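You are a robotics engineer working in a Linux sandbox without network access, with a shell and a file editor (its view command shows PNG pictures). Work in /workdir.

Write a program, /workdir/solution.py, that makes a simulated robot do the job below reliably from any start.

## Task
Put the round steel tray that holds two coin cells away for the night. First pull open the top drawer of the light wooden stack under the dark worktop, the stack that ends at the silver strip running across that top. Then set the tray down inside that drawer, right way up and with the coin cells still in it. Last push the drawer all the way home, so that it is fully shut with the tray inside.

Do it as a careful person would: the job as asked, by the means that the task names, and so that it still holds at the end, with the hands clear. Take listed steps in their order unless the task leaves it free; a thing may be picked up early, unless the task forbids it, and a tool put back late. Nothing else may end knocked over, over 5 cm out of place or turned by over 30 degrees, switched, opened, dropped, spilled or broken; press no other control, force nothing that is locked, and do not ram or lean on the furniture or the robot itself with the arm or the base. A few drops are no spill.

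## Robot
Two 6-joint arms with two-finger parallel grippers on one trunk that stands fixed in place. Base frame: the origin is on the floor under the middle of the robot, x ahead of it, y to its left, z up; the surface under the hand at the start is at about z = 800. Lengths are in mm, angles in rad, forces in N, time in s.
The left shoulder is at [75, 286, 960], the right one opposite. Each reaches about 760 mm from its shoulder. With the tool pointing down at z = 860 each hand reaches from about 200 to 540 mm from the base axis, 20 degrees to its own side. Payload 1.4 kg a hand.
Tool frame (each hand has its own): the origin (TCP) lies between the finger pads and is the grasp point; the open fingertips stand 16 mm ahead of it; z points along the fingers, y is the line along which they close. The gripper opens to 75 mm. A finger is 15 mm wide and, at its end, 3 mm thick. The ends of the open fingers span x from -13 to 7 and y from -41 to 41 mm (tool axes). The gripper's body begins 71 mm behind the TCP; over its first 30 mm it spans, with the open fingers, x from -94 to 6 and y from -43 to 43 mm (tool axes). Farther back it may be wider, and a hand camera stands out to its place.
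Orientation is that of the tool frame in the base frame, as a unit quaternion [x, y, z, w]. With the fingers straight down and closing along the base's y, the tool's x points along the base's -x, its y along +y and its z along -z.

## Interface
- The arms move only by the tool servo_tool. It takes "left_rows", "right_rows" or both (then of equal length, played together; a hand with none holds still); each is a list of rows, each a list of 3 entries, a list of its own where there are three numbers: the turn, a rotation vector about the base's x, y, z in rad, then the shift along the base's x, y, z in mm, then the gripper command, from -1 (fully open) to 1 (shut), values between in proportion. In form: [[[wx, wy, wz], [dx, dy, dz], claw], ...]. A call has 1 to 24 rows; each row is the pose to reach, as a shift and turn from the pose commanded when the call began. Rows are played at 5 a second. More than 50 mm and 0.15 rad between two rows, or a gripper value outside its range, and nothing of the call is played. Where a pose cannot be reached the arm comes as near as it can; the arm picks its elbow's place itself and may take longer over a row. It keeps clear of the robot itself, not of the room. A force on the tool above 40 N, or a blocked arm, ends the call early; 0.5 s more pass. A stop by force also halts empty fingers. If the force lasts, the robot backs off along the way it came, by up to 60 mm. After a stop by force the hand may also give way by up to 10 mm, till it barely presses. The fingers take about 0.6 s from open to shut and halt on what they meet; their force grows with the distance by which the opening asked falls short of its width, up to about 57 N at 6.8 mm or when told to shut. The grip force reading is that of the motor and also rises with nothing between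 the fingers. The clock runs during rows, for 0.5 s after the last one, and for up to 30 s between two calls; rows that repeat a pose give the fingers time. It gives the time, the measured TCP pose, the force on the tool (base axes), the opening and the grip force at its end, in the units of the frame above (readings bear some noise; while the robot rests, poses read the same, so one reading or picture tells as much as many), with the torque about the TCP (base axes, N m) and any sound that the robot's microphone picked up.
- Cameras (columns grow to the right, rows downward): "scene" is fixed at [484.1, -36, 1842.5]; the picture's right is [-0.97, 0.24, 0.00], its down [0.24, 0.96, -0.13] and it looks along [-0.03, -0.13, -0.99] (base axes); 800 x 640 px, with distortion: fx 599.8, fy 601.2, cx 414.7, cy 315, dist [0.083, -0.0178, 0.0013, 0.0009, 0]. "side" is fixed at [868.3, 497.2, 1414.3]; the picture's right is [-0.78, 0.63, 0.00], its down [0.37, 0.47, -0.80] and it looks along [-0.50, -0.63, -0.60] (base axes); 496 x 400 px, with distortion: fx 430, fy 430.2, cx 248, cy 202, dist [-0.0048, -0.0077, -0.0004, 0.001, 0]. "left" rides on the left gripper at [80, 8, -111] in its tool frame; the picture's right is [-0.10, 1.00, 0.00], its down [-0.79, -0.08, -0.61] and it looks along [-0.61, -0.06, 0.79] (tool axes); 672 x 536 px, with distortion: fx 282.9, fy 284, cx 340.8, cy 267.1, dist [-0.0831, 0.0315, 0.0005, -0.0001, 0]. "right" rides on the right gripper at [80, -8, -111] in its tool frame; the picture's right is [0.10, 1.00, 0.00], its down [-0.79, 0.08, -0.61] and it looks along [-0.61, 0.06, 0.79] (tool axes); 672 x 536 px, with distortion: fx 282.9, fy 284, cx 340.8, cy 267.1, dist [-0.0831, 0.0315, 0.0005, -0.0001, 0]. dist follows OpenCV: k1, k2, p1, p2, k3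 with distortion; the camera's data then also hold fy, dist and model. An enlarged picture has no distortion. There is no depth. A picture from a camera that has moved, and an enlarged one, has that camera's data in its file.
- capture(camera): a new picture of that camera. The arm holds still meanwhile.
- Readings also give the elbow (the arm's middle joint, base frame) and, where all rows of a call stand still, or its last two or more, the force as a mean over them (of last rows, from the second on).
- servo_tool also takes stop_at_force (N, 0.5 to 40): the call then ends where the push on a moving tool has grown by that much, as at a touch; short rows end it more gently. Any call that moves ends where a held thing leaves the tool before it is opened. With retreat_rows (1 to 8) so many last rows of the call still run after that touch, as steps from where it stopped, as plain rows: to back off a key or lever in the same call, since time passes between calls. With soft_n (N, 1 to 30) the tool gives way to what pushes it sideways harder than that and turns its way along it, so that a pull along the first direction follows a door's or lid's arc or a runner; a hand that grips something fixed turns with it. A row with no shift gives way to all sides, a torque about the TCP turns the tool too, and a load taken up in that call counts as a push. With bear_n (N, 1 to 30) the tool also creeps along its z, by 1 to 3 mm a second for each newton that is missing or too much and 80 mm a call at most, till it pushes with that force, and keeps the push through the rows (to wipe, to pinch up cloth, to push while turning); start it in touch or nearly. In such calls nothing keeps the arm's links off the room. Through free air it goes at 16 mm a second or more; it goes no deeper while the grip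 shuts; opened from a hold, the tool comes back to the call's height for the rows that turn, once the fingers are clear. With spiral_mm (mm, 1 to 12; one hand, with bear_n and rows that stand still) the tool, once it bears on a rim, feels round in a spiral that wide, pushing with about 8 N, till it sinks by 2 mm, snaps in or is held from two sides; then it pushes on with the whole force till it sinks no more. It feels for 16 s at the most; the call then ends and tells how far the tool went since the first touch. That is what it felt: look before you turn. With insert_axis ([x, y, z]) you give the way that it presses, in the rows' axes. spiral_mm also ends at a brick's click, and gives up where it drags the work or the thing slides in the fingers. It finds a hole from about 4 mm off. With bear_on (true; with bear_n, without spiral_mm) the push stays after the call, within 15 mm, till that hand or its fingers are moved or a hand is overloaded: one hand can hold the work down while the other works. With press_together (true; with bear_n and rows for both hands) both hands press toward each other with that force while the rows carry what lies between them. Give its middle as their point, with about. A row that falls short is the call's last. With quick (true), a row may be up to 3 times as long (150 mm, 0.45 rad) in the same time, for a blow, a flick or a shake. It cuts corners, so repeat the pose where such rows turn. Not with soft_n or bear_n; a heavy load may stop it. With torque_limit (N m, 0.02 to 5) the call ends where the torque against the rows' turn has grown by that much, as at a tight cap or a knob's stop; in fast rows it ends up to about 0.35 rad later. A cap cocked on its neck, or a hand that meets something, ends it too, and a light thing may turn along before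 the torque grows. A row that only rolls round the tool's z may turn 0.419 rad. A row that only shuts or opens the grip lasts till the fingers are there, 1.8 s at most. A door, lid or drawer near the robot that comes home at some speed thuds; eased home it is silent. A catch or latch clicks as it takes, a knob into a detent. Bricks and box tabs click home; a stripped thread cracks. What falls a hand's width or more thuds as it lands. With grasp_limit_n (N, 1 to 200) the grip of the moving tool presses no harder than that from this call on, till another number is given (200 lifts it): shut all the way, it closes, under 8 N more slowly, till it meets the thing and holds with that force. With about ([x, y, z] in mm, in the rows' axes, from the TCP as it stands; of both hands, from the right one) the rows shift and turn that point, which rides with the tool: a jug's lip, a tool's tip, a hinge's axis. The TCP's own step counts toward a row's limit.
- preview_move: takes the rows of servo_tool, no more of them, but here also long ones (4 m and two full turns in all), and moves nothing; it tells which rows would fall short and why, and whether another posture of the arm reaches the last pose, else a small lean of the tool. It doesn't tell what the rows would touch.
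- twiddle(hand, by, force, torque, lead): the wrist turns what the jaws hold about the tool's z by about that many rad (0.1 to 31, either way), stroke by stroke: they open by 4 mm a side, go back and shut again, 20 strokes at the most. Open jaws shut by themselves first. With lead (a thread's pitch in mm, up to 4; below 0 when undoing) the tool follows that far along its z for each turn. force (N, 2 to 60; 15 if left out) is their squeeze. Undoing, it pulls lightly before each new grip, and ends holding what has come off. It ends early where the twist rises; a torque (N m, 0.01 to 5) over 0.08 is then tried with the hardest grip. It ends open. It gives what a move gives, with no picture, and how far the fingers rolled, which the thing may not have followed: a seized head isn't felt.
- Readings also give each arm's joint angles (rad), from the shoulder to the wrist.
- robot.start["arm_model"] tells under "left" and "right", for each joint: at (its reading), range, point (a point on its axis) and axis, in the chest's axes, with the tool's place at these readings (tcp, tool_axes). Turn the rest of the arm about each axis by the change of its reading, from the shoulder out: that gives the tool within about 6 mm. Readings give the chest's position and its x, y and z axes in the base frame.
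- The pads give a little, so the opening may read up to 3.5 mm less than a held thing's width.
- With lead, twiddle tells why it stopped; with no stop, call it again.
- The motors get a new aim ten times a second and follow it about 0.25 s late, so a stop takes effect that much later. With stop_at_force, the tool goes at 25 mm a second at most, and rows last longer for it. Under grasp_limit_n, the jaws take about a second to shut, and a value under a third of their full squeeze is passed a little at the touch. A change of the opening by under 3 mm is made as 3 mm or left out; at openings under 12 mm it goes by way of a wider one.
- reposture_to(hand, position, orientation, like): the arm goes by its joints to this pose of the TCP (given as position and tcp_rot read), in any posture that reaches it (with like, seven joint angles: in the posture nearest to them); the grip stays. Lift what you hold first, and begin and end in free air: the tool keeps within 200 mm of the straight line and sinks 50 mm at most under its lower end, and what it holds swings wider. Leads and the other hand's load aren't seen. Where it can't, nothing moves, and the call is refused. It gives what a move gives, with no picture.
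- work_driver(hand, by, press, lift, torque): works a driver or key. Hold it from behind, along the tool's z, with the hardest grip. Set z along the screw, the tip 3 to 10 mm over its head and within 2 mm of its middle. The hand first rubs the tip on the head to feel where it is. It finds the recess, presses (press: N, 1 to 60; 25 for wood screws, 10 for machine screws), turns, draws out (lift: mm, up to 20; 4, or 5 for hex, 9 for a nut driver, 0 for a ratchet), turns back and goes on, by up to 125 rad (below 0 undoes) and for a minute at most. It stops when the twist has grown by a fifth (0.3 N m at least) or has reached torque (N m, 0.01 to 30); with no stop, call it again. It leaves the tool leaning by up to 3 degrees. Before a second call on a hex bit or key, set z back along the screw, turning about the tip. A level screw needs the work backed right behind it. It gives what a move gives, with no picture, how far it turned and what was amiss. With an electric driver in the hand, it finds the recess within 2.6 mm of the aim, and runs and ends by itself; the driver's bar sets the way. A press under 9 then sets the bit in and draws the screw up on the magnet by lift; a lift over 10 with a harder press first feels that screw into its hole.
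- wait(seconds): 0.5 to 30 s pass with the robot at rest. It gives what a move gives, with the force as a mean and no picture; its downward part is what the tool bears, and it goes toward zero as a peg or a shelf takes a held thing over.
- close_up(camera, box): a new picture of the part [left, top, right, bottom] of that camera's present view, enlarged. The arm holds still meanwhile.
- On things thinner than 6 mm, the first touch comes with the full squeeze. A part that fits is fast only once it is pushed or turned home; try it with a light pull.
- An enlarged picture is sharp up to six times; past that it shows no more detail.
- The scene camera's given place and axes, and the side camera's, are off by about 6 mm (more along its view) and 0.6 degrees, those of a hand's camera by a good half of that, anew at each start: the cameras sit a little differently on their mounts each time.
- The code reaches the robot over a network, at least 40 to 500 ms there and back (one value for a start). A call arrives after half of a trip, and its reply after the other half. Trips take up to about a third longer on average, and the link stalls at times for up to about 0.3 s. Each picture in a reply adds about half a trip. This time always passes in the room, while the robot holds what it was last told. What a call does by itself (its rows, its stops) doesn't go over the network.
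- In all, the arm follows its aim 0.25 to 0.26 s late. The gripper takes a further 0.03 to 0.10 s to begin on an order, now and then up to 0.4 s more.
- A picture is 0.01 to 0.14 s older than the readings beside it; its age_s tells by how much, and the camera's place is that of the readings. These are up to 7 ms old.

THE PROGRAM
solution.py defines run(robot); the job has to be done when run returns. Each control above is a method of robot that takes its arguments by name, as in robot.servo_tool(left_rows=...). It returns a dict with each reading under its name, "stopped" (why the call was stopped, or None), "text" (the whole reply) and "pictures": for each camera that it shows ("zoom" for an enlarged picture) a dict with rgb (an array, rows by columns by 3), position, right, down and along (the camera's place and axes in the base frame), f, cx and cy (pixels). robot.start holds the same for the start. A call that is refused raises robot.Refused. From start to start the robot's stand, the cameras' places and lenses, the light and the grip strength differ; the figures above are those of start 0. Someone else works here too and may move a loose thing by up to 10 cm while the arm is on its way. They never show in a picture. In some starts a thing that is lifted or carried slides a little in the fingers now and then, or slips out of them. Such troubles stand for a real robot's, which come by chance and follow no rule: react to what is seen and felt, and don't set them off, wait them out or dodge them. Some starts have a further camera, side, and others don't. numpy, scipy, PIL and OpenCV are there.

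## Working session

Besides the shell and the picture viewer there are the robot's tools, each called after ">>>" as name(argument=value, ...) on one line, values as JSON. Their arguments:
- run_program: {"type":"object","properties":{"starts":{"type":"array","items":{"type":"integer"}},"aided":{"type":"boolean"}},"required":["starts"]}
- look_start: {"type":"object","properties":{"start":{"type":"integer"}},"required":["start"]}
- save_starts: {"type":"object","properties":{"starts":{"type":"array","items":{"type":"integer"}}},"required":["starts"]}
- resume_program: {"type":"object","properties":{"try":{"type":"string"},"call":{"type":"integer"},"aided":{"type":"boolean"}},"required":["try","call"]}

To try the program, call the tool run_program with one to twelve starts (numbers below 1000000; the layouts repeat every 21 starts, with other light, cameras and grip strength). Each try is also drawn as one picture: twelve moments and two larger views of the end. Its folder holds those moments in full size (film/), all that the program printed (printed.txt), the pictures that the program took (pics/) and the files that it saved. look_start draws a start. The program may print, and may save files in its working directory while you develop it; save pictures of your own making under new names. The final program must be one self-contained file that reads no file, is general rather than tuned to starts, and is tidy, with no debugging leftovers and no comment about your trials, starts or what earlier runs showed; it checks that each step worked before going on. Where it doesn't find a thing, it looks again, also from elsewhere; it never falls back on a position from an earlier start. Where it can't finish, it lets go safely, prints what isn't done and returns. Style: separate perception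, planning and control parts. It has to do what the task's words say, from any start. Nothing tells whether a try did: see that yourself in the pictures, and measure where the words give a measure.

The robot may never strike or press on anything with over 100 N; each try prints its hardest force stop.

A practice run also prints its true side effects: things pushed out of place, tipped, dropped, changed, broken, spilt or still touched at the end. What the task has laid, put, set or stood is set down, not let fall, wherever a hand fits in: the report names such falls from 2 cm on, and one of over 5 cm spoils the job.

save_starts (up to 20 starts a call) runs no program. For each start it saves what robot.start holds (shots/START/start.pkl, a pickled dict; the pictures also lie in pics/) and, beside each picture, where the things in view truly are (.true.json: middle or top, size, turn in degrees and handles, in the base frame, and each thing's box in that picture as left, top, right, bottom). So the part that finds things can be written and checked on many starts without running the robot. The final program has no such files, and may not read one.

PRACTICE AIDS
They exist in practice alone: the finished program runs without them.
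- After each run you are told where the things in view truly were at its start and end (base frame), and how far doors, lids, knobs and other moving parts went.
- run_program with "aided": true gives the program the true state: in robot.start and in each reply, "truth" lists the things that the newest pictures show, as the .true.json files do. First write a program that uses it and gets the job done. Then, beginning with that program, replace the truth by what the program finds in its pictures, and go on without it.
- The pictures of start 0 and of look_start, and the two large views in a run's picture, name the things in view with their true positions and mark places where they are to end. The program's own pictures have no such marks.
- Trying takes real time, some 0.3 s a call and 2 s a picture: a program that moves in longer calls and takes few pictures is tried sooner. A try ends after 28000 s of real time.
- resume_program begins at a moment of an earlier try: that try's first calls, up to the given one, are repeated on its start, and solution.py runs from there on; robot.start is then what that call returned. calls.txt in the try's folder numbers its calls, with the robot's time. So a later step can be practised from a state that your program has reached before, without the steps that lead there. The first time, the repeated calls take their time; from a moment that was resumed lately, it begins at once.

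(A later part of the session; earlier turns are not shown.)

```bash
cd /workdir; ls; wc -l src/*.py dev/dbg.py; cat dev/build.sh; cat src/head.py src/k_const.py src/k_kin.py
```

```text
dev
pics
runs
shots
solution.py
src
start0
    8 src/head.py
  101 src/k_arm.py
   11 src/k_const.py
  274 src/k_job.py
  110 src/k_kin.py
  103 src/k_plan.py
   93 src/k_tray.py
  155 src/k_view.py
   19 dev/dbg.py
  874 total
cd /workdir/src; cat head.py k_const.py k_kin.py k_view.py k_tray.py k_plan.py k_arm.py k_job.py ../dev/dbg.py $1 > ../solution.py
from collections import namedtuple
from itertools import product

import cv2
import numpy as np
from scipy.ndimage import uniform_filter1d
from scipy.optimize import least_squares
from scipy.spatial.transform import Rotation

# The bench and the tray (mm); left and right as for someone who faces the bench.
WORKTOP_Z, WORKTOP_UNDERSIDE_Z, WORKTOP_DEPTH = 800.0, 769.0, 300.0
STRIP_FROM_MIDDLE = 190.0  # from the drawer's middle to the left side of the strip
LIP_Z, LIP_HEIGHT, LIP_OVERHANG = 749.0, 18.0, 14.4  # the pull along the top of the drawer's front
INNER_HALF_WIDTH, FRONT_THICKNESS, FLOOR_Z = 183.0, 45.0, 590.0
TRAY_RADIUS, TRAY_HEIGHT, TRAY_FLARE = 54.5, 30.0, 22.0  # the flare of its wall in degrees
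TRAY_WEIGHT = 3.3  # N
WANTED_OPENING = 335.0


# ---------------------------------------------------------------- kinematics

UP = np.array([0.0, 0.0, 1.0])
SIGN = {"left": 1, "right": -1}
JOINT_RANGE = np.array([[-2.58, 3.02], [-1.536, 2.059], [0.035, 3.054],
                        [-1.536, 1.536], [0.035, 3.107], [-2.059, 2.059]])
UPPER_ARM, FOREARM, FOREARM_BEND = 264.0, np.hypot(245, 60), np.arctan2(60, 245)
WRIST_LINK, SHOULDER_OFFSET = 74.0, 20.0
WRIST_IN_TOOL = np.array([-44.0, 0.0, -166.3])
JOINT_STIFFNESS = np.array([80.0, 80.0, 80.0, 10.0, 10.0, 10.0])  # N m / rad
TIP_AHEAD, FULL_GAP = 16.0, 75.0


def unit(v):
    v = np.asarray(v, float)
    return v / np.linalg.norm(v)


def flat(v):
    return np.array([v[0], v[1], 0.0])


def turned(v, degrees):
    """v turned about the vertical."""
    return Rotation.from_euler("z", degrees, degrees=True).apply(v)


def arm_base(side):
    return np.array([60.0, 300.0 * SIGN[side], 960.0])


def tool_axes(heading, tilt, roll=0.0):
    """Fingers tilted from straight down toward heading, then rolled about themselves (degrees)."""
    h, t = unit(flat(heading)), np.radians(tilt)
    z = h * np.sin(t) - UP * np.cos(t)
    x = -h * np.cos(t) - UP * np.sin(t)
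    return np.column_stack([x, np.cross(z, x), z]) @ Rotation.from_euler("z", roll, degrees=True).as_matrix()


def joints_for(side, p, R):
    """The six joint angles (elbow up) for a tool pose, or None if it lies too far."""
    s = SIGN[side]
    wrist = p + R @ WRIST_IN_TOOL - arm_base(side)
    ahead = unit(flat(wrist))
    z = R[:, 2]
    lean = np.arctan2(z @ ahead, z[2])
    if lean < -1:
        lean += 2 * np.pi
    r = wrist @ ahead - SHOULDER_OFFSET - WRIST_LINK * np.sin(lean)
    h = wrist[2] - WRIST_LINK * np.cos(lean)
    cos_elbow = (r * r + h * h - UPPER_ARM ** 2 - FOREARM ** 2) / (2 * UPPER_ARM * FOREARM)
    if abs(cos_elbow) > 1:
        return None
    elbow = np.arccos(cos_elbow)
    q2 = np.arctan2(r, h) - np.arctan2(FOREARM * np.sin(elbow), UPPER_ARM + FOREARM * cos_elbow)
    q3 = elbow + FOREARM_BEND
    x0 = ahead * np.cos(lean) - UP * np.sin(lean)
    return np.array([-s * np.arctan2(ahead[1], ahead[0]), q2, q3, lean - q2 - q3,
                     np.arccos(np.clip(-s * (z @ np.cross(UP, ahead)), -1, 1)),
                     -s * np.arctan2(np.cross(x0, R[:, 0]) @ z, x0 @ R[:, 0])])


def arm_chain(side, q):
    """Tool position and axes, and each joint's point and axis, at the joint angles q."""
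    s = SIGN[side]
    rest_points = np.array([[60, 300 * s, 919], [80, 300 * s, 960], [80, 300 * s, 1224],
                            [20, 300 * s, 1469], [20, 300 * s, 1543], [20, 300 * s, 1543]], float)
    rest_axes = np.array([[0, 0, -s], [0, 1, 0], [0, 1, 0], [0, 1, 0], [-s, 0, 0], [0, 1, 0]], float)
    R, t, points, axes = np.eye(3), np.zeros(3), [], []
    for point, axis, angle in zip(rest_points, rest_axes, q):
        points.append(R @ point + t)
        axes.append(R @ axis)
        step = Rotation.from_rotvec(axis * angle).as_matrix()
        t = R @ (point - step @ point) + t
        R = R @ step
    tool = R @ np.array([[1, 0, 0], [0, 0, -s], [0, s, 0]], float)
    return points[5] - tool @ WRIST_IN_TOOL, tool, np.array(points), np.array(axes)


def joint_room(q):
    """How far (rad) the joints are from their stops and the elbow from being stretched."""
    if q is None:
        return -1.0
    return min(np.minimum(q - JOINT_RANGE[:, 0], JOINT_RANGE[:, 1] - q).min(), q[2] - FOREARM_BEND - 0.3)


def pose_room(side, p, R):
    return joint_room(joints_for(side, p, R))


def preloaded(side, p, R, at, force):
    """Joint angles to aim at so that the soft arm rests at (p, R) while it exerts force at a point."""
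    q = joints_for(side, p, R)
    if q is None:
        return None
    _, _, points, axes = arm_chain(side, q)
    torque = np.einsum("ij,ij->i", axes, np.cross(at - points, force)) / 1000
    return q + torque / JOINT_STIFFNESS


def blend(start, end, t):
    """The pose a fraction t of the straight way from start to end."""
    turn = Rotation.from_matrix(end[1] @ start[1].T).as_rotvec()
    return start[0] + t * (end[0] - start[0]), Rotation.from_rotvec(t * turn).as_matrix() @ start[1]


def pose_distance(a, b):
    return np.linalg.norm(b[0] - a[0]), Rotation.from_matrix(b[1] @ a[1].T).magnitude()
```

```bash
cd /workdir; cat src/k_view.py src/k_tray.py
```

```text
# ---------------------------------------------------------------- perception

class View:
    """One picture with its camera: looks up the picture at points of the base frame."""

    def __init__(self, picture, hand_pose=None, gap=FULL_GAP):
        self.position = np.array(picture["position"], float)
        self.axes = np.array([picture["right"], picture["down"], picture["along"]], float)
        self.focal = np.array([picture["f"], picture.get("fy", picture["f"])], float)
        self.centre = np.array([picture["cx"], picture["cy"]], float)
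        self.dist = np.array(picture.get("dist", np.zeros(5)), float)
        rgb = np.asarray(picture["rgb"], np.float32)[..., :3]
        self.size = np.array(rgb.shape[1::-1])
        red, green, blue = np.log(cv2.GaussianBlur(rgb, (0, 0), 0.7) + 8).transpose(2, 0, 1)
        self.tones = np.dstack([(red + 2 * green + blue) / 4, red - green, green - blue])  # light, red, yellow
        self.clear = np.ones(rgb.shape[:2], np.uint8)
        if hand_pose is not None:
            self._hide_gripper(*hand_pose, gap)

    def _hide_gripper(self, p, R, gap):
        parts = [[(x, y, z) for x in (-94, 8) for y in (-54, 54) for z in (-52, -85)]]
        for s in (-1, 1):
            parts.append([(x, s * (gap / 2 + y), 17) for x in (-6, 8) for y in (-2, 5)] +
                         [(x, s * (gap / 2 + y), -54) for x in (-94, 8) for y in (-2, 28)])
        for corners in parts:
            pixels = self.project(p + np.array(corners, float) @ R.T)[0]
            cv2.fillConvexPoly(self.clear, cv2.convexHull(pixels.astype(np.int32)), 0)
        self.clear[int(0.78 * self.size[1]):] = 0
        self.clear = cv2.erode(self.clear, np.ones((7, 7), np.uint8))

    def project(self, points):
        """Pixels of the points, and whether they lie in the picture."""
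        c = (np.asarray(points, float) - self.position) @ self.axes.T
        x, y = np.moveaxis(c[..., :2] / np.maximum(c[..., 2:], 1.0), -1, 0)
        k1, k2, p1, p2, k3 = self.dist
        r2 = np.minimum(x * x + y * y, 4.0)
        gain = 1 + r2 * (k1 + r2 * (k2 + r2 * k3))
        pixels = np.stack([x * gain + 2 * p1 * x * y + p2 * (r2 + 2 * x * x),
                           y * gain + 2 * p2 * x * y + p1 * (r2 + 2 * y * y)], -1) * self.focal + self.centre
        return pixels, (c[..., 2] > 1) & (r2 < 4) & ((pixels > 1) & (pixels < self.size - 2)).all(-1)

    def sample(self, points):
        """Tones at a two-dimensional array of points, and which of them can be seen."""
        pixels, inside = self.project(points)
        pixels = np.clip(pixels, -10, 10000).astype(np.float32)
        tones = cv2.remap(self.tones, pixels, None, cv2.INTER_LINEAR, borderMode=cv2.BORDER_REPLICATE)
        return tones, inside & (cv2.remap(self.clear, pixels, None, cv2.INTER_NEAREST) > 0)

    def looks_dark(self, tones):
        """Dark and without much colour, as the worktop is."""
        limit = np.percentile(self.tones[::4, ::4, 0], 95) - 0.55
        return (tones[..., 0] < limit) & (tones[..., 1] < 0.22) & (np.abs(tones[..., 2] - 0.18) < 0.22)


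def grid(origin, axis_a, steps_a, axis_b, steps_b):
    return origin + np.multiply.outer(steps_a, axis_a)[:, None] + np.multiply.outer(steps_b, axis_b)[None]


class Bench:
    """Axes on the worktop's front edge: out points away from the bench, right runs along the edge."""

    def __init__(self, origin, out):
        self.origin, self.out = flat(origin), unit(flat(out))
        self.right = np.cross(UP, self.out)

    def at(self, out, right, z):
        return self.origin + out * self.out + right * self.right + z * UP

    def locate(self, p):
        return np.array([(p - self.origin) @ self.out, (p - self.origin) @ self.right, p[2]])

    def plane(self, outs, rights, z):
        return grid(self.at(0, 0, z), self.out, outs, self.right, rights)


def find_dark_band(view):
    """The dark worktop as a band of known depth in front of the robot; a rough Bench or None."""
    points = grid(WORKTOP_Z * UP, np.array([1.0, 0, 0]), np.arange(240, 1300, 8.0),
                  np.array([0, 1.0, 0]), np.arange(-900, 900, 8.0))
    tones, seen = view.sample(points)
    votes, points = np.where(view.looks_dark(tones), 1.0, -1.0)[seen], points[seen]
    cell, flank = 5.0, np.full(12, -2.0)
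    pattern = np.concatenate([flank, np.ones(int(WORKTOP_DEPTH / cell)), flank])
    best_score, best = 600, None
    for angle in np.arange(-100, 101, 1.5):
        inward = turned([1.0, 0, 0], angle)
        bins = np.clip(points @ inward / cell, 0, 299).astype(int)
        scores = np.correlate(np.bincount(bins, votes, 300)[20:220], pattern)
        if scores.max() > best_score:
            best_score = scores.max()
            best = Bench(inward * cell * (20 + len(flank) + scores.argmax()), -inward)
    return best


def find_edge(view):
    """The worktop's front edge as a Bench whose origin lies anywhere on it, or None."""
    bench = find_dark_band(view)
    if bench is None:
        return None
    rights = np.arange(-1100, 1100, 5.0)
    for reach in (45, 16):
        tones, seen = view.sample(bench.plane(np.arange(-250, -50, 5.0), rights, WORKTOP_Z))
        dark = seen & view.looks_dark(tones)
        if dark.sum() < 300:
            return None
        outs = np.arange(-reach - 10, reach + 11, 1.0)
        across, seen = view.sample(bench.plane(outs, rights, WORKTOP_Z))
        across = across - np.median(tones[dark], axis=0)
        unlike = np.clip(across[..., 0] + 2 * across[..., 1], 0.1, 0.6)
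        step = cv2.filter2D(unlike, -1, np.repeat([-0.1, 0, 0.1], [10, 1, 10])[:, None])[10:-10]
        good = seen.all(0) & (step.max(0) > 0.2)
        line = fit_line(rights[good], outs[10:-10][step.argmax(0)][good])
        if line is None:
            return None
        slope, offset = line
        bench = Bench(bench.at(offset, 0, 0), bench.out - slope * bench.right)
    # From in front, the worktop's dark face shows too, so that the line found is its lower edge.
    camera_out, _, camera_z = bench.locate(view.position)
    shift = max(camera_out, 0) * (WORKTOP_Z - WORKTOP_UNDERSIDE_Z) / (camera_z - WORKTOP_Z)
    return Bench(bench.at(-shift, 0, 0), bench.out)


def fit_line(x, y):
    """Slope and offset of the line that most points lie on, or None if there are too few."""
    if len(x) < 40:
        return None
    best = np.zeros(len(x), bool)
    for i, j in np.random.default_rng(0).integers(len(x), size=(200, 2)):
        if abs(x[i] - x[j]) > 100:
            near = np.abs(y - y[i] - (x - x[i]) * (y[j] - y[i]) / (x[j] - x[i])) < 2.5
            best = near if near.sum() > best.sum() else best
    return np.polyfit(x[best], y[best], 1) if best.sum() >= 40 else None


def find_strip(view, bench):
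    """The point where the left side of the silver strip meets the front edge, or None."""
    outs, rights = np.arange(-285, -10, 4.0), np.arange(-1100, 1100, 2.0)
    tones, seen = view.sample(bench.plane(outs, rights, WORKTOP_Z))
    dark = seen & view.looks_dark(tones)
    if not dark.any():
        return None
    relative = tones - np.median(tones[dark], axis=0)
    silver = seen & (relative[..., 0] > 0.5) & (relative[..., 1] < 0.12) & (relative[..., 2] < 0.2)
    dark_before = cv2.filter2D(dark.astype(np.float32), -1, np.full((1, 20), 1 / 20), anchor=(19, 0))
    silver_after = cv2.filter2D(silver.astype(np.float32), -1, np.full((1, 12), 1 / 12), anchor=(0, 0))
    border = (dark_before > 0.8) & (silver_after > 0.7)
    best_length, best = 130, None
    for slant in np.arange(-0.15, 0.151, 0.015):
        length = 4 * sum(np.roll(row, -int(round(slant * out / 2))).astype(int) for row, out in zip(border, outs))
        length = np.convolve(length, [0.25, 0.5, 0.25], "same") * (1 - abs(slant))
        if length.max() > best_length:
            best_length, best = length.max(), bench.at(0, rights[length.argmax()], WORKTOP_Z)
    return best


Tray = namedtuple("Tray", "centre normal")  # of the rim


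def find_round_thing(view, bench, outs, rights, z):
    """The best match for a circle of the tray's size, level at the height z, or None."""
    cell = 2.0
    outs, rights = (np.arange(low - 90, high + 90, cell) for low, high in (outs, rights))
    points = bench.plane(outs, rights, z)
    tones, seen = view.sample(points)
    tones = cv2.GaussianBlur(tones, (0, 0), 0.7)
    seen = cv2.erode(seen.astype(np.uint8), np.ones((5, 5), np.uint8)).astype(np.float32)
    slope = (cv2.Sobel(tones, -1, 1, 0) + 1j * cv2.Sobel(tones, -1, 0, 1)) / 8
    edges = seen * (slope ** 2).sum(-1) / ((np.abs(slope) ** 2).sum(-1) + 0.04 ** 2)  # as doubled angles
    offsets = np.arange(-45, 46) * cell
    spokes = offsets[None] + 1j * offsets[:, None]

    def ring(low, high):
        inside = (np.abs(spokes) >= low) & (np.abs(spokes) <= high)
        return inside / inside.sum()

    def gather(image, kernel):
        return cv2.filter2D(image.astype(np.float32), -1, kernel.astype(np.float32))

    radial = ring(TRAY_RADIUS - 7, TRAY_RADIUS + 2) * np.exp(2j * np.angle(spokes))
    around = ring(TRAY_RADIUS + 12, TRAY_RADIUS + 26)
    score = gather(edges.real, radial.real) + gather(edges.imag, radial.imag) - 0.5 * gather(np.abs(edges), around)
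    score = (score / np.maximum(gather(seen, np.abs(radial)), 0.7))[45:-45, 45:-45]
    best = np.unravel_index(score.argmax(), score.shape)
    DBG.append(score[best])
    return Tray(points[45:-45, 45:-45][best], UP) if score[best] > 0.25 else None


def fit_rim(view, guess, on_dark):
    """The tray's rim in space from its outline in a close picture, or None if it is not near the guess."""
    angles = np.linspace(0, 2 * np.pi, 180, endpoint=False)
    tray = guess
    for reach in (10, 6, 3):
        a = unit(np.cross(tray.normal, [0.0, 1.0, 0.0]))
        b = np.cross(tray.normal, a)
        spokes = np.outer(np.cos(angles), a) + np.outer(np.sin(angles), b)
        radii = TRAY_RADIUS + np.arange(reach + 3, -reach - 3, -0.3)
        tones, seen = view.sample(tray.centre + radii[None, :, None] * spokes[:, None])
        light = uniform_filter1d(np.log(np.exp(tones[..., 0]) + 25), 5, axis=0, mode="wrap")
        rise = light[:, 7:-3] - light[:, 3:-7]
        edge = rise - 0.4 * (light[:, 3:-7] - light[:, :-10])
        edge = np.tanh((np.maximum(edge, 0) if on_dark else np.abs(edge)) / 0.1)
        outside = np.maximum.accumulate(np.pad(edge, ((0, 0), (6, 0)))[:, :-6], axis=1)
        merit = edge - outside + 0.05 * np.abs(rise)
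        wall = spokes * np.cos(np.radians(TRAY_FLARE + 8)) - tray.normal * np.sin(np.radians(TRAY_FLARE + 8))
        wall_shows = (wall * (view.position - tray.centre - TRAY_RADIUS * spokes)).sum(1) > 0
        seen = seen.all(1) & (on_dark | ~wall_shows)
        usable = seen & (merit.max(1) > 0.25)
        if usable.sum() < 50:
            return None
        outline = tray.centre + radii[5:-5][merit.argmax(1), None] * spokes  # the outermost edge on each spoke
        rays = outline[usable] - view.position

        def moved(x):
            return Tray(tray.centre + x[:3], unit(tray.normal + x[3] * a + x[4] * b))

        def misses(x):
            centre, normal = moved(x)
            hits = view.position + rays * ((centre - view.position) @ normal / (rays @ normal))[:, None]
            return np.append(np.linalg.norm(hits - centre, axis=1) - TRAY_RADIUS, 4 * (normal - guess.normal))

        fit = least_squares(misses, np.zeros(5), loss="cauchy", f_scale=reach / 8, x_scale=[1, 1, 1, 0.02, 0.02])
        tray = moved(fit.x)
    on_rim = np.abs(fit.fun[:-3]) < 1.0
    DBG.append((on_rim.sum(),seen.sum(),outline[usable]))
    return tray if on_rim.sum() > max(50, 0.6 * seen.sum()) else None


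def find_free_place(view, bench, out):
    """Where along the line at out the drawer's floor has most room: that right, and the room in mm."""
    cell = 2.0
    outs, rights = np.arange(out - 100, out + 100, cell), np.arange(-INNER_HALF_WIDTH, INNER_HALF_WIDTH + 1, cell)
    tones, seen = view.sample(bench.plane(outs, rights, FLOOR_Z))
    if seen.mean() < 0.5:
        return 0.0, 0.0
    tones = cv2.GaussianBlur(tones, (0, 0), 1.0)
    slope = np.hypot(*(np.linalg.norm(cv2.Sobel(tones, -1, dx, 1 - dx) / 8, axis=-1) for dx in (0, 1)))
    tint = np.linalg.norm((tones - np.median(tones[seen], axis=0))[..., 1:], axis=-1)
    taken = (seen & ((slope > 0.045) | (tint > 0.3))).astype(np.uint8)
    _, labels, stats, _ = cv2.connectedComponentsWithStats(taken)
    taken[stats[labels, cv2.CC_STAT_AREA] < 12] = 0
    taken[:, [0, -1]] = 1
    # Distances along the drawer count more, since only the place across it is free to choose.
    squeezed = cv2.resize(1 - taken, None, fx=1, fy=1.5, interpolation=cv2.INTER_NEAREST)
    room = cell * cv2.distanceTransform(squeezed, cv2.DIST_L2, 5)[len(squeezed) // 2]
    DBG.append((tones,taken,seen,room))
    return rights[room.argmax()], room.max()
```

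```bash
cd /workdir; cat src/k_plan.py src/k_arm.py
```

```text
# ---------------------------------------------------------------- planning

Pull = namedtuple("Pull", "side right way yaw pitch")
HELD_RIM = np.array([5.0, 50.5, 1.0])  # the TCP from the rim's centre: along the rim, toward it, and down


def park_pose(side):
    p = np.array([230.0, 480.0 * SIGN[side], 1000.0])
    return p, tool_axes(p - arm_base(side), 0)


def front_axes(bench, way, yaw, pitch):
    """Fingers toward the drawer's front, one above the other; way is 1 for a spot right of the arm, else -1."""
    return tool_axes(turned(-bench.out, -way * yaw), 90 + pitch, 90 * way)


def lower_tip(R, gap):
    """The lower fingertip in tool axes."""
    return np.array([0.0, -np.sign(R[2, 1]) * gap / 2, TIP_AHEAD])


def front_room(bench, side, R, right, outs):
    """The least room of the joints with the fingertips at these distances in front of the drawer."""
    places = [bench.at(out, right, LIP_Z) - R @ lower_tip(R, LIP_HEIGHT) for out in outs]
    if any((p + R @ WRIST_IN_TOOL)[0] < 220 for p in places):  # the robot's own trunk is there
        return -1.0
    return min(pose_room(side, p, R) for p in places)


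def plan_pull(bench):
    """The arm, spot on the lip and lean of the hand with which the whole pull keeps one orientation."""
    options = []
    for side, right, yaw in product(SIGN, range(-150, 151, 30), (5, 0, -5, -10, -15)):
        way = 1 if right > bench.locate(arm_base(side))[1] else -1
        if front_room(bench, side, front_axes(bench, way, 10, -8), right, (-35, 60)) < 0.05:
            continue
        for pitch in range(-4, -26, -2):
            R = front_axes(bench, way, yaw, pitch)
            if front_room(bench, side, R, right, np.linspace(-10, WANTED_OPENING + 25, 8)) > 0.05:
                options.append((pitch - 0.2 * abs(yaw) - 0.01 * abs(right), Pull(side, right, way, yaw, pitch)))
                break
    return max(options)[1] if options else None


def plan_push(bench, pull, opening):
    """The orientation with which the pulling arm can push the drawer all the way."""
    for pitch in range(-12, -46, -3):
        R = front_axes(bench, pull.way, 5, pitch)
        if front_room(bench, pull.side, R, pull.right, np.linspace(-30, opening + 25, 8)) > 0.08:
            return R
    return None


def rim_grasp(tray, heading, tilt, roll):
    """The pose that pinches the tray's wall on the near side, with the tray lying toward heading."""
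    R = tool_axes(heading, tilt, roll)
    inward = unit(heading - (heading @ tray.normal) * tray.normal)
    return tray.centre + HELD_RIM[0] * R[:, 0] - HELD_RIM[1] * inward - HELD_RIM[2] * tray.normal, R


def backed_off(pose, distance):
    return pose[0] - distance * pose[1][:, 2], pose[1]


def across_drawer(bench, side):
    """Heading across the drawer away from the arm, and the roll that has the camera on the bench's side."""
    heading = -np.sign(bench.locate(arm_base(side))[1]) * bench.right
    return heading, min((90, -90), key=lambda roll: tool_axes(heading, TRAY_FLARE, roll)[:, 0] @ bench.out)


def plan_grasp(side, tray, roll):
    """The rim grasp with the least tilt that the arm reaches, or None."""
    for tilt, swerve in product(np.arange(TRAY_FLARE, 59, 3), (0, 15, -15)):
        pose = rim_grasp(tray, turned(unit(flat(tray.centre - arm_base(side))), swerve), tilt, roll)
        if all(pose_room(side, *backed_off(pose, distance)) > 0.03 for distance in (0, 60)):
            return pose
    return None


def plan_place(bench, side, centre):
    """The rim grasp of a tray with its rim's centre there in the drawer, the hand lying along the drawer."""
    heading, roll = across_drawer(bench, side)
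    for swerve in (0, 8, -8, 16, -16, 24, -24):
        p, R = rim_grasp(Tray(centre, UP), turned(heading, swerve), TRAY_FLARE, roll)
        if all(pose_room(side, p + rise * UP, R) > 0.08 for rise in (-10, 130, 260)):
            return p, R
    return None


def drawer_middle(opening):
    """The out at which the hand has the same room toward the drawer's front and the worktop."""
    return (opening - FRONT_THICKNESS) / 2 + 8


def choose_carrier(bench, tray, opening):
    """The nearest arm that reaches both the tray and the inside of the drawer, or None."""
    inside = bench.at(drawer_middle(opening), 0, FLOOR_Z + TRAY_HEIGHT)
    for side in sorted(SIGN, key=lambda s: np.linalg.norm(tray.centre - arm_base(s))):
        if plan_grasp(side, tray, across_drawer(bench, side)[1]) and plan_place(bench, side, inside):
            return side
    return None


# ---------------------------------------------------------------- control

class Trouble(Exception):
    """A step cannot be done."""


class Arm:
    """One arm. Keeps track of the commanded pose and turns absolute poses into rows."""

    def __init__(self, robot, side):
        self.robot, self.side, self.reading = robot, side, robot.start
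        self.aim = self.sent = self.pose  # aim: where the tool is to rest; sent: that, allowing for the load
        self.load = None                  # a point in tool axes, and the force that the tool exerts there
        self.opening = self.gap

    @property
    def pose(self):
        return (np.array(self.reading[f"{self.side}_position"], float),
                Rotation.from_quat(self.reading[f"{self.side}_tcp_rot"]).as_matrix())

    @property
    def gap(self):
        return float(self.reading[f"{self.side}_finger_gap"])

    def point(self, in_tool):
        p, R = self.pose
        return p + R @ in_tool

    def look(self):
        return View(self.robot.capture(camera=self.side)["pictures"][self.side], self.pose, self.gap)

    def _play(self, poses, **options):
        claw = float(np.clip(1 - 2 * self.opening / FULL_GAP, -1, 1))
        for first in range(0, len(poses), 24):
            chunk, (p0, R0) = poses[first:first + 24], self.sent
            rows = [[Rotation.from_matrix(R @ R0.T).as_rotvec().tolist(), (p - p0).tolist(), claw] for p, R in chunk]
            self.reading = self.robot.servo_tool(**{f"{self.side}_rows": rows}, **options)
            if self.reading["stopped"]:
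                self.aim = self.sent = self.pose
                return False
            self.sent = chunk[-1]
        return True

    def line(self, p, R=None, step=30.0):
        """Straight to a pose at step mm a row; False if the robot stopped on the way."""
        self.aim = goal = (p, self.aim[1] if R is None else R)
        if self.load is not None:
            q = preloaded(self.side, *goal, p + goal[1] @ self.load[0], self.load[1])
            goal = goal if q is None else arm_chain(self.side, q)[:2]
        distance, angle = pose_distance(self.sent, goal)
        count = max(1, int(np.ceil(max(distance / step, angle / min(0.13, step / 150)))))
        return self._play([blend(self.sent, goal, (i + 1) / count) for i in range(count)])

    def swing(self, p, R):
        """Through free air to a pose, evenly in the joints; False if the robot stopped on the way."""
        start, end = joints_for(self.side, *self.sent), joints_for(self.side, p, R)
        if start is None or end is None:
            return self.line(p, R)
        poses = [self.sent]
        fine = [arm_chain(self.side, start + t * (end - start))[:2] for t in np.linspace(0, 1, 120)]
        for pose, following in zip(fine, fine[1:] + [(p, R)]):
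            distance, angle = pose_distance(poses[-1], following)
            if distance > 40 or angle > 0.13:
                poses.append(pose)
        self.aim = (p, R)
        return self._play(poses[1:] + [(p, R)])

    def settle(self, p, in_tool=np.zeros(3)):
        """Takes up the lag of the soft joints, till the given point of the tool reads p."""
        for _ in range(2):
            error = p - self.point(in_tool)
            if not 2 < np.linalg.norm(error) < 45 or not self.line(self.aim[0] + error, step=10):
                break

    def reach(self, p, R, in_tool=np.zeros(3), step=30.0):
        """Brings a point of the tool straight and exactly to p."""
        arrived = self.line(p - R @ in_tool, R, step)
        if arrived:
            self.settle(p, in_tool)
        return arrived

    def feel(self, in_tool, direction, distance, lag=8.0, step=4.0):
        """Creeps along direction till that point of the tool stays behind; where it stands then, or None."""
        start = self.point(in_tool)
        for travel in np.arange(step, distance + lag + step, step):
            drift = self.point(in_tool) - start
            drift -= (drift @ direction) * direction
            moved = self.line(self.aim[0] + step * direction - 0.4 * np.clip(drift, -5, 5), step=step + 4)
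            if not moved or travel - (self.point(in_tool) - start) @ direction > lag:
                return self.point(in_tool)
        return None

    def grip(self, opening, force=200):
        self.opening = opening
        for _ in range(2):
            before = self.gap
            self._play([self.sent] * 3, grasp_limit_n=force)
            if abs(self.gap - opening) < 1 or abs(self.gap - before) < 0.5:
                break
```

```bash
cd /workdir; cat src/k_job.py dev/dbg.py dev/env.py
```

```text
class Job:
    """The steps of the job, each with its check."""

    def __init__(self, robot):
        self.robot = robot
        self.arms = {side: Arm(robot, side) for side in SIGN}
        self.cameras = [name for name in ("scene", "side") if name in robot.start["pictures"]]
        self.bench = self.pull = None
        self.opening = 0.0

    # -- looking around

    def park(self, arm):
        arm.load = None
        p, R = arm.pose
        if p[2] < 880:
            arm.line(flat(p) + 890 * UP, R)
        arm.swing(*park_pose(arm.side))

    def fixed_views(self):
        for name in self.cameras:
            yield View(self.robot.capture(camera=name)["pictures"][name])

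    def survey(self):
        edge = None
        for view in self.fixed_views():
            edge = edge or find_edge(view)
            corner = edge and find_strip(view, edge)
            if corner is not None:
                self.bench = Bench(corner - STRIP_FROM_MIDDLE * edge.right, edge.out)
                return
        raise Trouble("the worktop and its silver strip were not found")

    def locate_tray(self):
        for view in self.fixed_views():
            tray = find_round_thing(view, self.bench, (-330, 0), (-450, 350), WORKTOP_Z + TRAY_HEIGHT)
            if tray:
                return tray
        return None

    # -- the drawer

    def open_drawer(self):
        self.pull = plan_pull(self.bench)
        note('pull',self.pull)
        if self.pull is None:
            raise Trouble("the drawer is out of reach")
        arm = self.arms[self.pull.side]
        arm.swing(self.bench.at(150, self.pull.right, 860), front_axes(self.bench, self.pull.way, 10, -25))
        lip_z = LIP_Z
        for attempt in range(6):
            if self.opening < 40:
                lip_z = self.ease_out(arm, LIP_Z + (0, -11, 11)[attempt % 3])
            if lip_z is not None and self.pull_out(arm, lip_z):
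                self.park(arm)
                return
        raise Trouble("the drawer could not be pulled open")

    def ease_out(self, arm, lip_z):
        """The lip lies flush under the worktop, so no finger fits over it. The jaws take worktop and lip
        together, lightly, and draw back: the lower finger brings the drawer out by a fingertip's length.
        Returns the height at which the lip was felt, or None."""
        bench, right = self.bench, self.pull.right
        R = front_axes(bench, self.pull.way, 10, -8)
        tip, height = lower_tip(R, FULL_GAP), lip_z - 12
        arm.opening = FULL_GAP
        arm.line(bench.at(60, right, height) - R @ tip, R)
        arm.reach(bench.at(25, right, height), R, tip)
        face = arm.feel(tip, -bench.out, 80)
        rep(arm,self,'face',tip)
        if face is None:
            raise Trouble("the drawer's front was not felt where it was seen")
        face_out = bench.locate(face)[0]
        span = WORKTOP_Z - LIP_Z
        tip = lower_tip(R, span)
        arm.line(bench.at(face_out - 2, right, lip_z - 3) - R @ tip, R, step=5)
        arm.grip(0, 25)
        rep(arm,self,'clamp',tip)
        felt_z = None
        if abs(arm.gap - span) < 6:
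            start = arm.point(tip)
            felt_z = start[2]
            self.bench = bench = Bench(bench.at(face_out + LIP_OVERHANG - self.opening, 0, 0), bench.out)
            arm.load = (tip, 4 * bench.out)
            drawn = 0.0
            for lead in (8, 12, 4, 4, 4, 4, 4, 4, 4):
                moved = arm.line(arm.aim[0] + lead * bench.out, step=2)
                drawn = (arm.point(tip) - start) @ bench.out
                rep(arm,self,'draw',tip)
                if not moved or drawn > 17 or arm.gap < span - 6:
                    break
            self.opening = max(self.opening, np.clip(drawn - 4, 0, LIP_OVERHANG))
            arm.load = None
            arm.line(*arm.pose, step=4)
        arm.grip(FULL_GAP)
        arm.line(arm.aim[0] - 9 * UP, step=5)
        arm.line(arm.aim[0] + 35 * bench.out, step=10)
        rep(arm,self,'eased',tip)
        return felt_z

    def pull_out(self, arm, lip_z):
        """Pinches the lip and pulls; True if the drawer is far enough out."""
        bench, right = self.bench, self.pull.right
        R = front_axes(bench, self.pull.way, self.pull.yaw, self.pull.pitch)
        arm.opening = LIP_HEIGHT + 22
        tip, face_out = lower_tip(R, arm.opening), self.opening - LIP_OVERHANG
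        arm.line(bench.at(face_out + 45, right, lip_z - 11) - R @ tip, R, step=15)
        arm.reach(bench.at(face_out + 25, right, lip_z - 11), R, tip, step=10)
        arm.line(arm.aim[0] - 26 * bench.out, step=5)
        rep(arm,self,'in',tip)
        arm.grip(0)
        tip = lower_tip(R, LIP_HEIGHT)
        rep(arm,self,'pinch',tip)
        offset = self.opening - bench.locate(arm.point(tip))[0]
        arm.load = (tip, 4 * bench.out)
        moved = True
        while moved and abs(arm.gap - LIP_HEIGHT - 1) < 5 and self.opening < WANTED_OPENING - 6:
            stroke = min(WANTED_OPENING - self.opening, 20 + self.opening / 2, 70)
            moved = arm.line(arm.point(tip) + stroke * bench.out - R @ tip, R, step=8)
            before, self.opening = self.opening, bench.locate(arm.point(tip))[0] + offset
            moved = moved and self.opening > before + 0.2 * stroke
            rep(arm,self,'pull',tip)
        held = abs(arm.gap - LIP_HEIGHT - 1) < 5
        arm.load = None
        arm.line(arm.pose[0], R, step=5)
        arm.grip(LIP_HEIGHT + 26)
        arm.line(arm.aim[0] + 25 * bench.out + 4 * UP, step=8)
        rep(arm,self,'let go',tip)
        return held and self.opening > WANTED_OPENING - 25

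    def shut_drawer(self):
        bench, right = self.bench, self.pull.right
        arm, R = self.arms[self.pull.side], plan_push(bench, self.pull, self.opening)
        if R is None:
            raise Trouble("the drawer's front is out of reach")
        tip, height = lower_tip(R, 0), LIP_Z - 30
        arm.opening = 0
        arm.swing(bench.at(self.opening + 35, right, 860) - R @ tip, R)
        arm.line(bench.at(self.opening + 35, right, height) - R @ tip, R, step=20)
        arm.reach(bench.at(self.opening + 10, right, height), R, tip, step=10)
        rep(arm,self,'prepush',tip)
        for out in np.linspace(self.opening, 10, 5)[1:]:
            moved = arm.line(bench.at(out, right, height - 5) - R @ tip, R, step=9)
            rep(arm,self,'push',tip)
            if not moved:
                break
        face = arm.feel(tip, -bench.out, 60, lag=12, step=3)
        rep(arm,self,'home',tip)
        arm.line(arm.aim[0] + 90 * bench.out, step=15)
        self.park(arm)
        if face is None or bench.locate(face)[0] + LIP_OVERHANG > 8:
            raise Trouble("the drawer did not go all the way home")
        self.opening = 0.0

    # -- the tray

    def choose_place(self, arm):
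        bench, out = self.bench, drawer_middle(self.opening)
        p, R = plan_place(bench, arm.side, bench.at(out, 0, FLOOR_Z + TRAY_HEIGHT))
        arm.opening = FULL_GAP
        arm.swing(bench.at(out, 0, 900), R)
        arm.line(bench.at(out, 0, 810), R)
        right, room = find_free_place(arm.look(), bench, out)
        note('free',right,room)
        arm.line(bench.at(out, 0, 920), R)
        place = plan_place(bench, arm.side, bench.at(out, right, FLOOR_Z + TRAY_HEIGHT))
        if room < TRAY_RADIUS or place is None:
            raise Trouble("no free place for the tray was seen in the drawer")
        return place

    def sight_tray(self, arm, tray, spread):
        view, (out, right, z) = arm.look(), self.bench.locate(tray.centre)
        rough = find_round_thing(view, self.bench, (out - spread, out + spread), (right - spread, right + spread), z)
        fine = rough and fit_rim(view, rough, True)
        note('sight',rough,fine); rep(arm,self,'sight')
        return fine or rough

    def pick_tray(self, arm, tray):
        roll = across_drawer(self.bench, arm.side)[1]
        arm.opening = 40
        for look, distance in enumerate((150, 60, 60, 60, 60)):
            grasp = plan_grasp(arm.side, tray, roll)
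            if grasp is None:
                return False
            p, R = backed_off(grasp, distance)
            if look == 0:
                arm.swing(p, R)
            else:
                arm.reach(p, R, step=20)
            before, tray = tray, self.sight_tray(arm, tray, 130)
            if tray is None:
                return False
            if look > 0 and np.linalg.norm(tray.centre - before.centre) < 10:
                break
        else:
            return False
        grasp = plan_grasp(arm.side, tray, roll) or grasp
        arm.reach(*backed_off(grasp, 28), step=10)
        arm.line(arm.aim[0] + 28 * grasp[1][:, 2], step=7)
        rep(arm,self,'at rim')
        arm.grip(0)
        rep(arm,self,'closed')
        return self.holds_tray(arm)

    def holds_tray(self, arm):
        return 1.0 < arm.gap < 12

    def held_tray(self, arm, on_dark):
        """The tray's rim in tool axes, as the hand's camera sees it, or None."""
        p, R = arm.pose
        toward = np.sign(R[2, 1])
        flare = np.radians(TRAY_FLARE)
        inward, normal = np.array([0, toward * np.cos(flare), np.sin(flare)]), np.array([0, toward * np.sin(flare), -np.cos(flare)])
        centre = HELD_RIM @ np.array([[-1.0, 0, 0], inward, normal])
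        tray = fit_rim(arm.look(), Tray(p + R @ centre, R @ normal), on_dark)
        note('held',centre,normal,tray and ((tray.centre - p) @ R, tray.normal @ R))
        return Tray(centre, normal)

    def carry_tray(self, arm, place):
        p, R = arm.pose
        held = self.held_tray(arm, True)
        arm.load = (held.centre, TRAY_WEIGHT * UP)
        level = tool_axes(flat(R[:, 2]), TRAY_FLARE, across_drawer(self.bench, arm.side)[1])
        lifted = flat(p) + (WORKTOP_Z + TRAY_HEIGHT + 35) * UP
        ok = arm.line(lifted, level, step=8); rep(arm,self,'lift')
        self.held_tray(arm, True)
        ok = ok and arm.reach(flat(place[0]) + lifted[2] * UP, place[1], step=18); rep(arm,self,'over')
        self.held_tray(arm, False)
        ok = ok and arm.reach(place[0] + 110 * UP, place[1], step=18); rep(arm,self,'down')
        ok = ok and arm.reach(place[0] + 25 * UP, place[1], step=12); rep(arm,self,'down')
        self.held_tray(arm, False)
        if not ok or not self.holds_tray(arm):
            return False
        rest = arm.feel(np.zeros(3), -UP, 50, lag=12, step=5); rep(arm,self,'rest')
        arm.load = None
        arm.line(arm.pose[0] - 8 * UP, step=4); rep(arm,self,'unload')
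        arm.grip(30); rep(arm,self,'open')
        arm.line(*backed_off((arm.pose[0], place[1]), 60), step=10); rep(arm,self,'away')
        arm.line(place[0] + 110 * UP, step=20)
        view=arm.look()
        out,right,_=self.bench.locate(place[0])
        rough=find_round_thing(view,self.bench,(out-100,out+100),(right-150,right+150),FLOOR_Z+TRAY_HEIGHT)
        note('placed',rough,DBG[-1],rough and fit_rim(view,rough,False))
        return True

    def stow_tray(self):
        place = None
        for _ in range(4):
            tray = self.locate_tray()
            side = tray and choose_carrier(self.bench, tray, self.opening)
            if not side:
                continue
            arm = self.arms[side]
            place = place or self.choose_place(arm)
            done = self.pick_tray(arm, tray) and self.carry_tray(arm, place)
            if not done:
                arm.grip(40)
            self.park(arm)
            if done:
                return
        raise Trouble("the tray could not be set into the drawer")


def run(robot):
    job = Job(robot)
    try:
        for arm in job.arms.values():
            job.park(arm)
        job.survey()
        job.open_drawer()
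        job.stow_tray()
        job.shut_drawer()
    except (Trouble, robot.Refused) as trouble:
        print("Not done:", trouble)
import pickle
np.set_printoptions(precision=1, suppress=True, linewidth=200)
DBG=[]
def things(r):
    t=r.get('truth') or []; return t['things'] if isinstance(t,dict) else t
def tr(r,name): return [x for x in things(r) if x['name']==name]
def note(*a): print('    #',*[str(x).replace('array','') for x in a])
def rep(arm,job,tag,tip=np.zeros(3)):
    b=job.bench; r=arm.reading; F=np.array(r[arm.side+'_contact_force'])
    q=joints_for(arm.side,*arm.sent); je=None if q is None else np.round(1000*(np.array(r[arm.side+'_joint angles'])[[0,1,3,4,5,6]]-q)).astype(int)
    print('%-7s %5.1f'%(tag,r['time_s']),'aim',b.locate(arm.aim[0]+arm.aim[1]@tip),'at',b.locate(arm.point(tip)),'F',np.array([F@b.out,F@b.right,F[2]]),'gap',arm.gap,r[arm.side+'_grasp_force'],'je',je,'op %.0f'%job.opening,
      [x['now'] for x in tr(r,'left top drawer') if 'now' in x],[(b.locate(np.array(x['centre'])).round().tolist(),x['tilt']) for x in tr(r,'steel parts dish')],r['stopped'] or '',r.get('sound') or '')
_pl=Arm._play
def _play(self,poses,**o):
    ok=_pl(self,poses,**o)
    t=self.reading['text']
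    if not ok or 'short' in t or 'sound' in t.lower(): print('    !',self.side,self.reading['time_s'],self.reading['stopped'],'|',[l for l in t.split('\n') if 'short' in l or 'sound' in l.lower()])
    return ok
Arm._play=_play
import pickle,json,glob,sys,os
def load(*parts):
    return ''.join(open('/workdir/src/'+p+'.py').read() for p in parts)
def shot(s):
    st=pickle.load(open(f'/workdir/shots/{s}/start.pkl','rb'))
    import numpy as np
    T={}
    for c in st['pictures']:
        for x in json.load(open(f'/workdir/shots/{s}/pics/000_{c}.true.json'))['things']: T.setdefault(x['name'],x)
    d=T['left top drawer']; out=np.array(d['axis']);out/=np.linalg.norm(out)
    return st,np.array(d['handles'][0]),out,np.array(T['steel parts dish']['centre'])
def pic(f):
    import cv2
    c=json.load(open(f.replace('.png','.json'))); c['rgb']=cv2.imread(f)[...,::-1].copy(); return c
def hand_pose_of(picture,side,st=[None]):
    import numpy as np
    from scipy.spatial.transform import Rotation
    if st[0] is None: st[0]=shot(0)[0]
    s=st[0]; c=s['pictures'][side]; R=Rotation.from_quat(s[side+'_tcp_rot']).as_matrix()
    A0=np.array([c['right'],c['down'],c['along']]).T; A=np.array([picture['right'],picture['down'],picture['along']]).T
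    Rn=A@A0.T@R
    return np.array(picture['position'])-Rn@(R.T@(np.array(c['position'])-s[side+'_position'])),Rn
```

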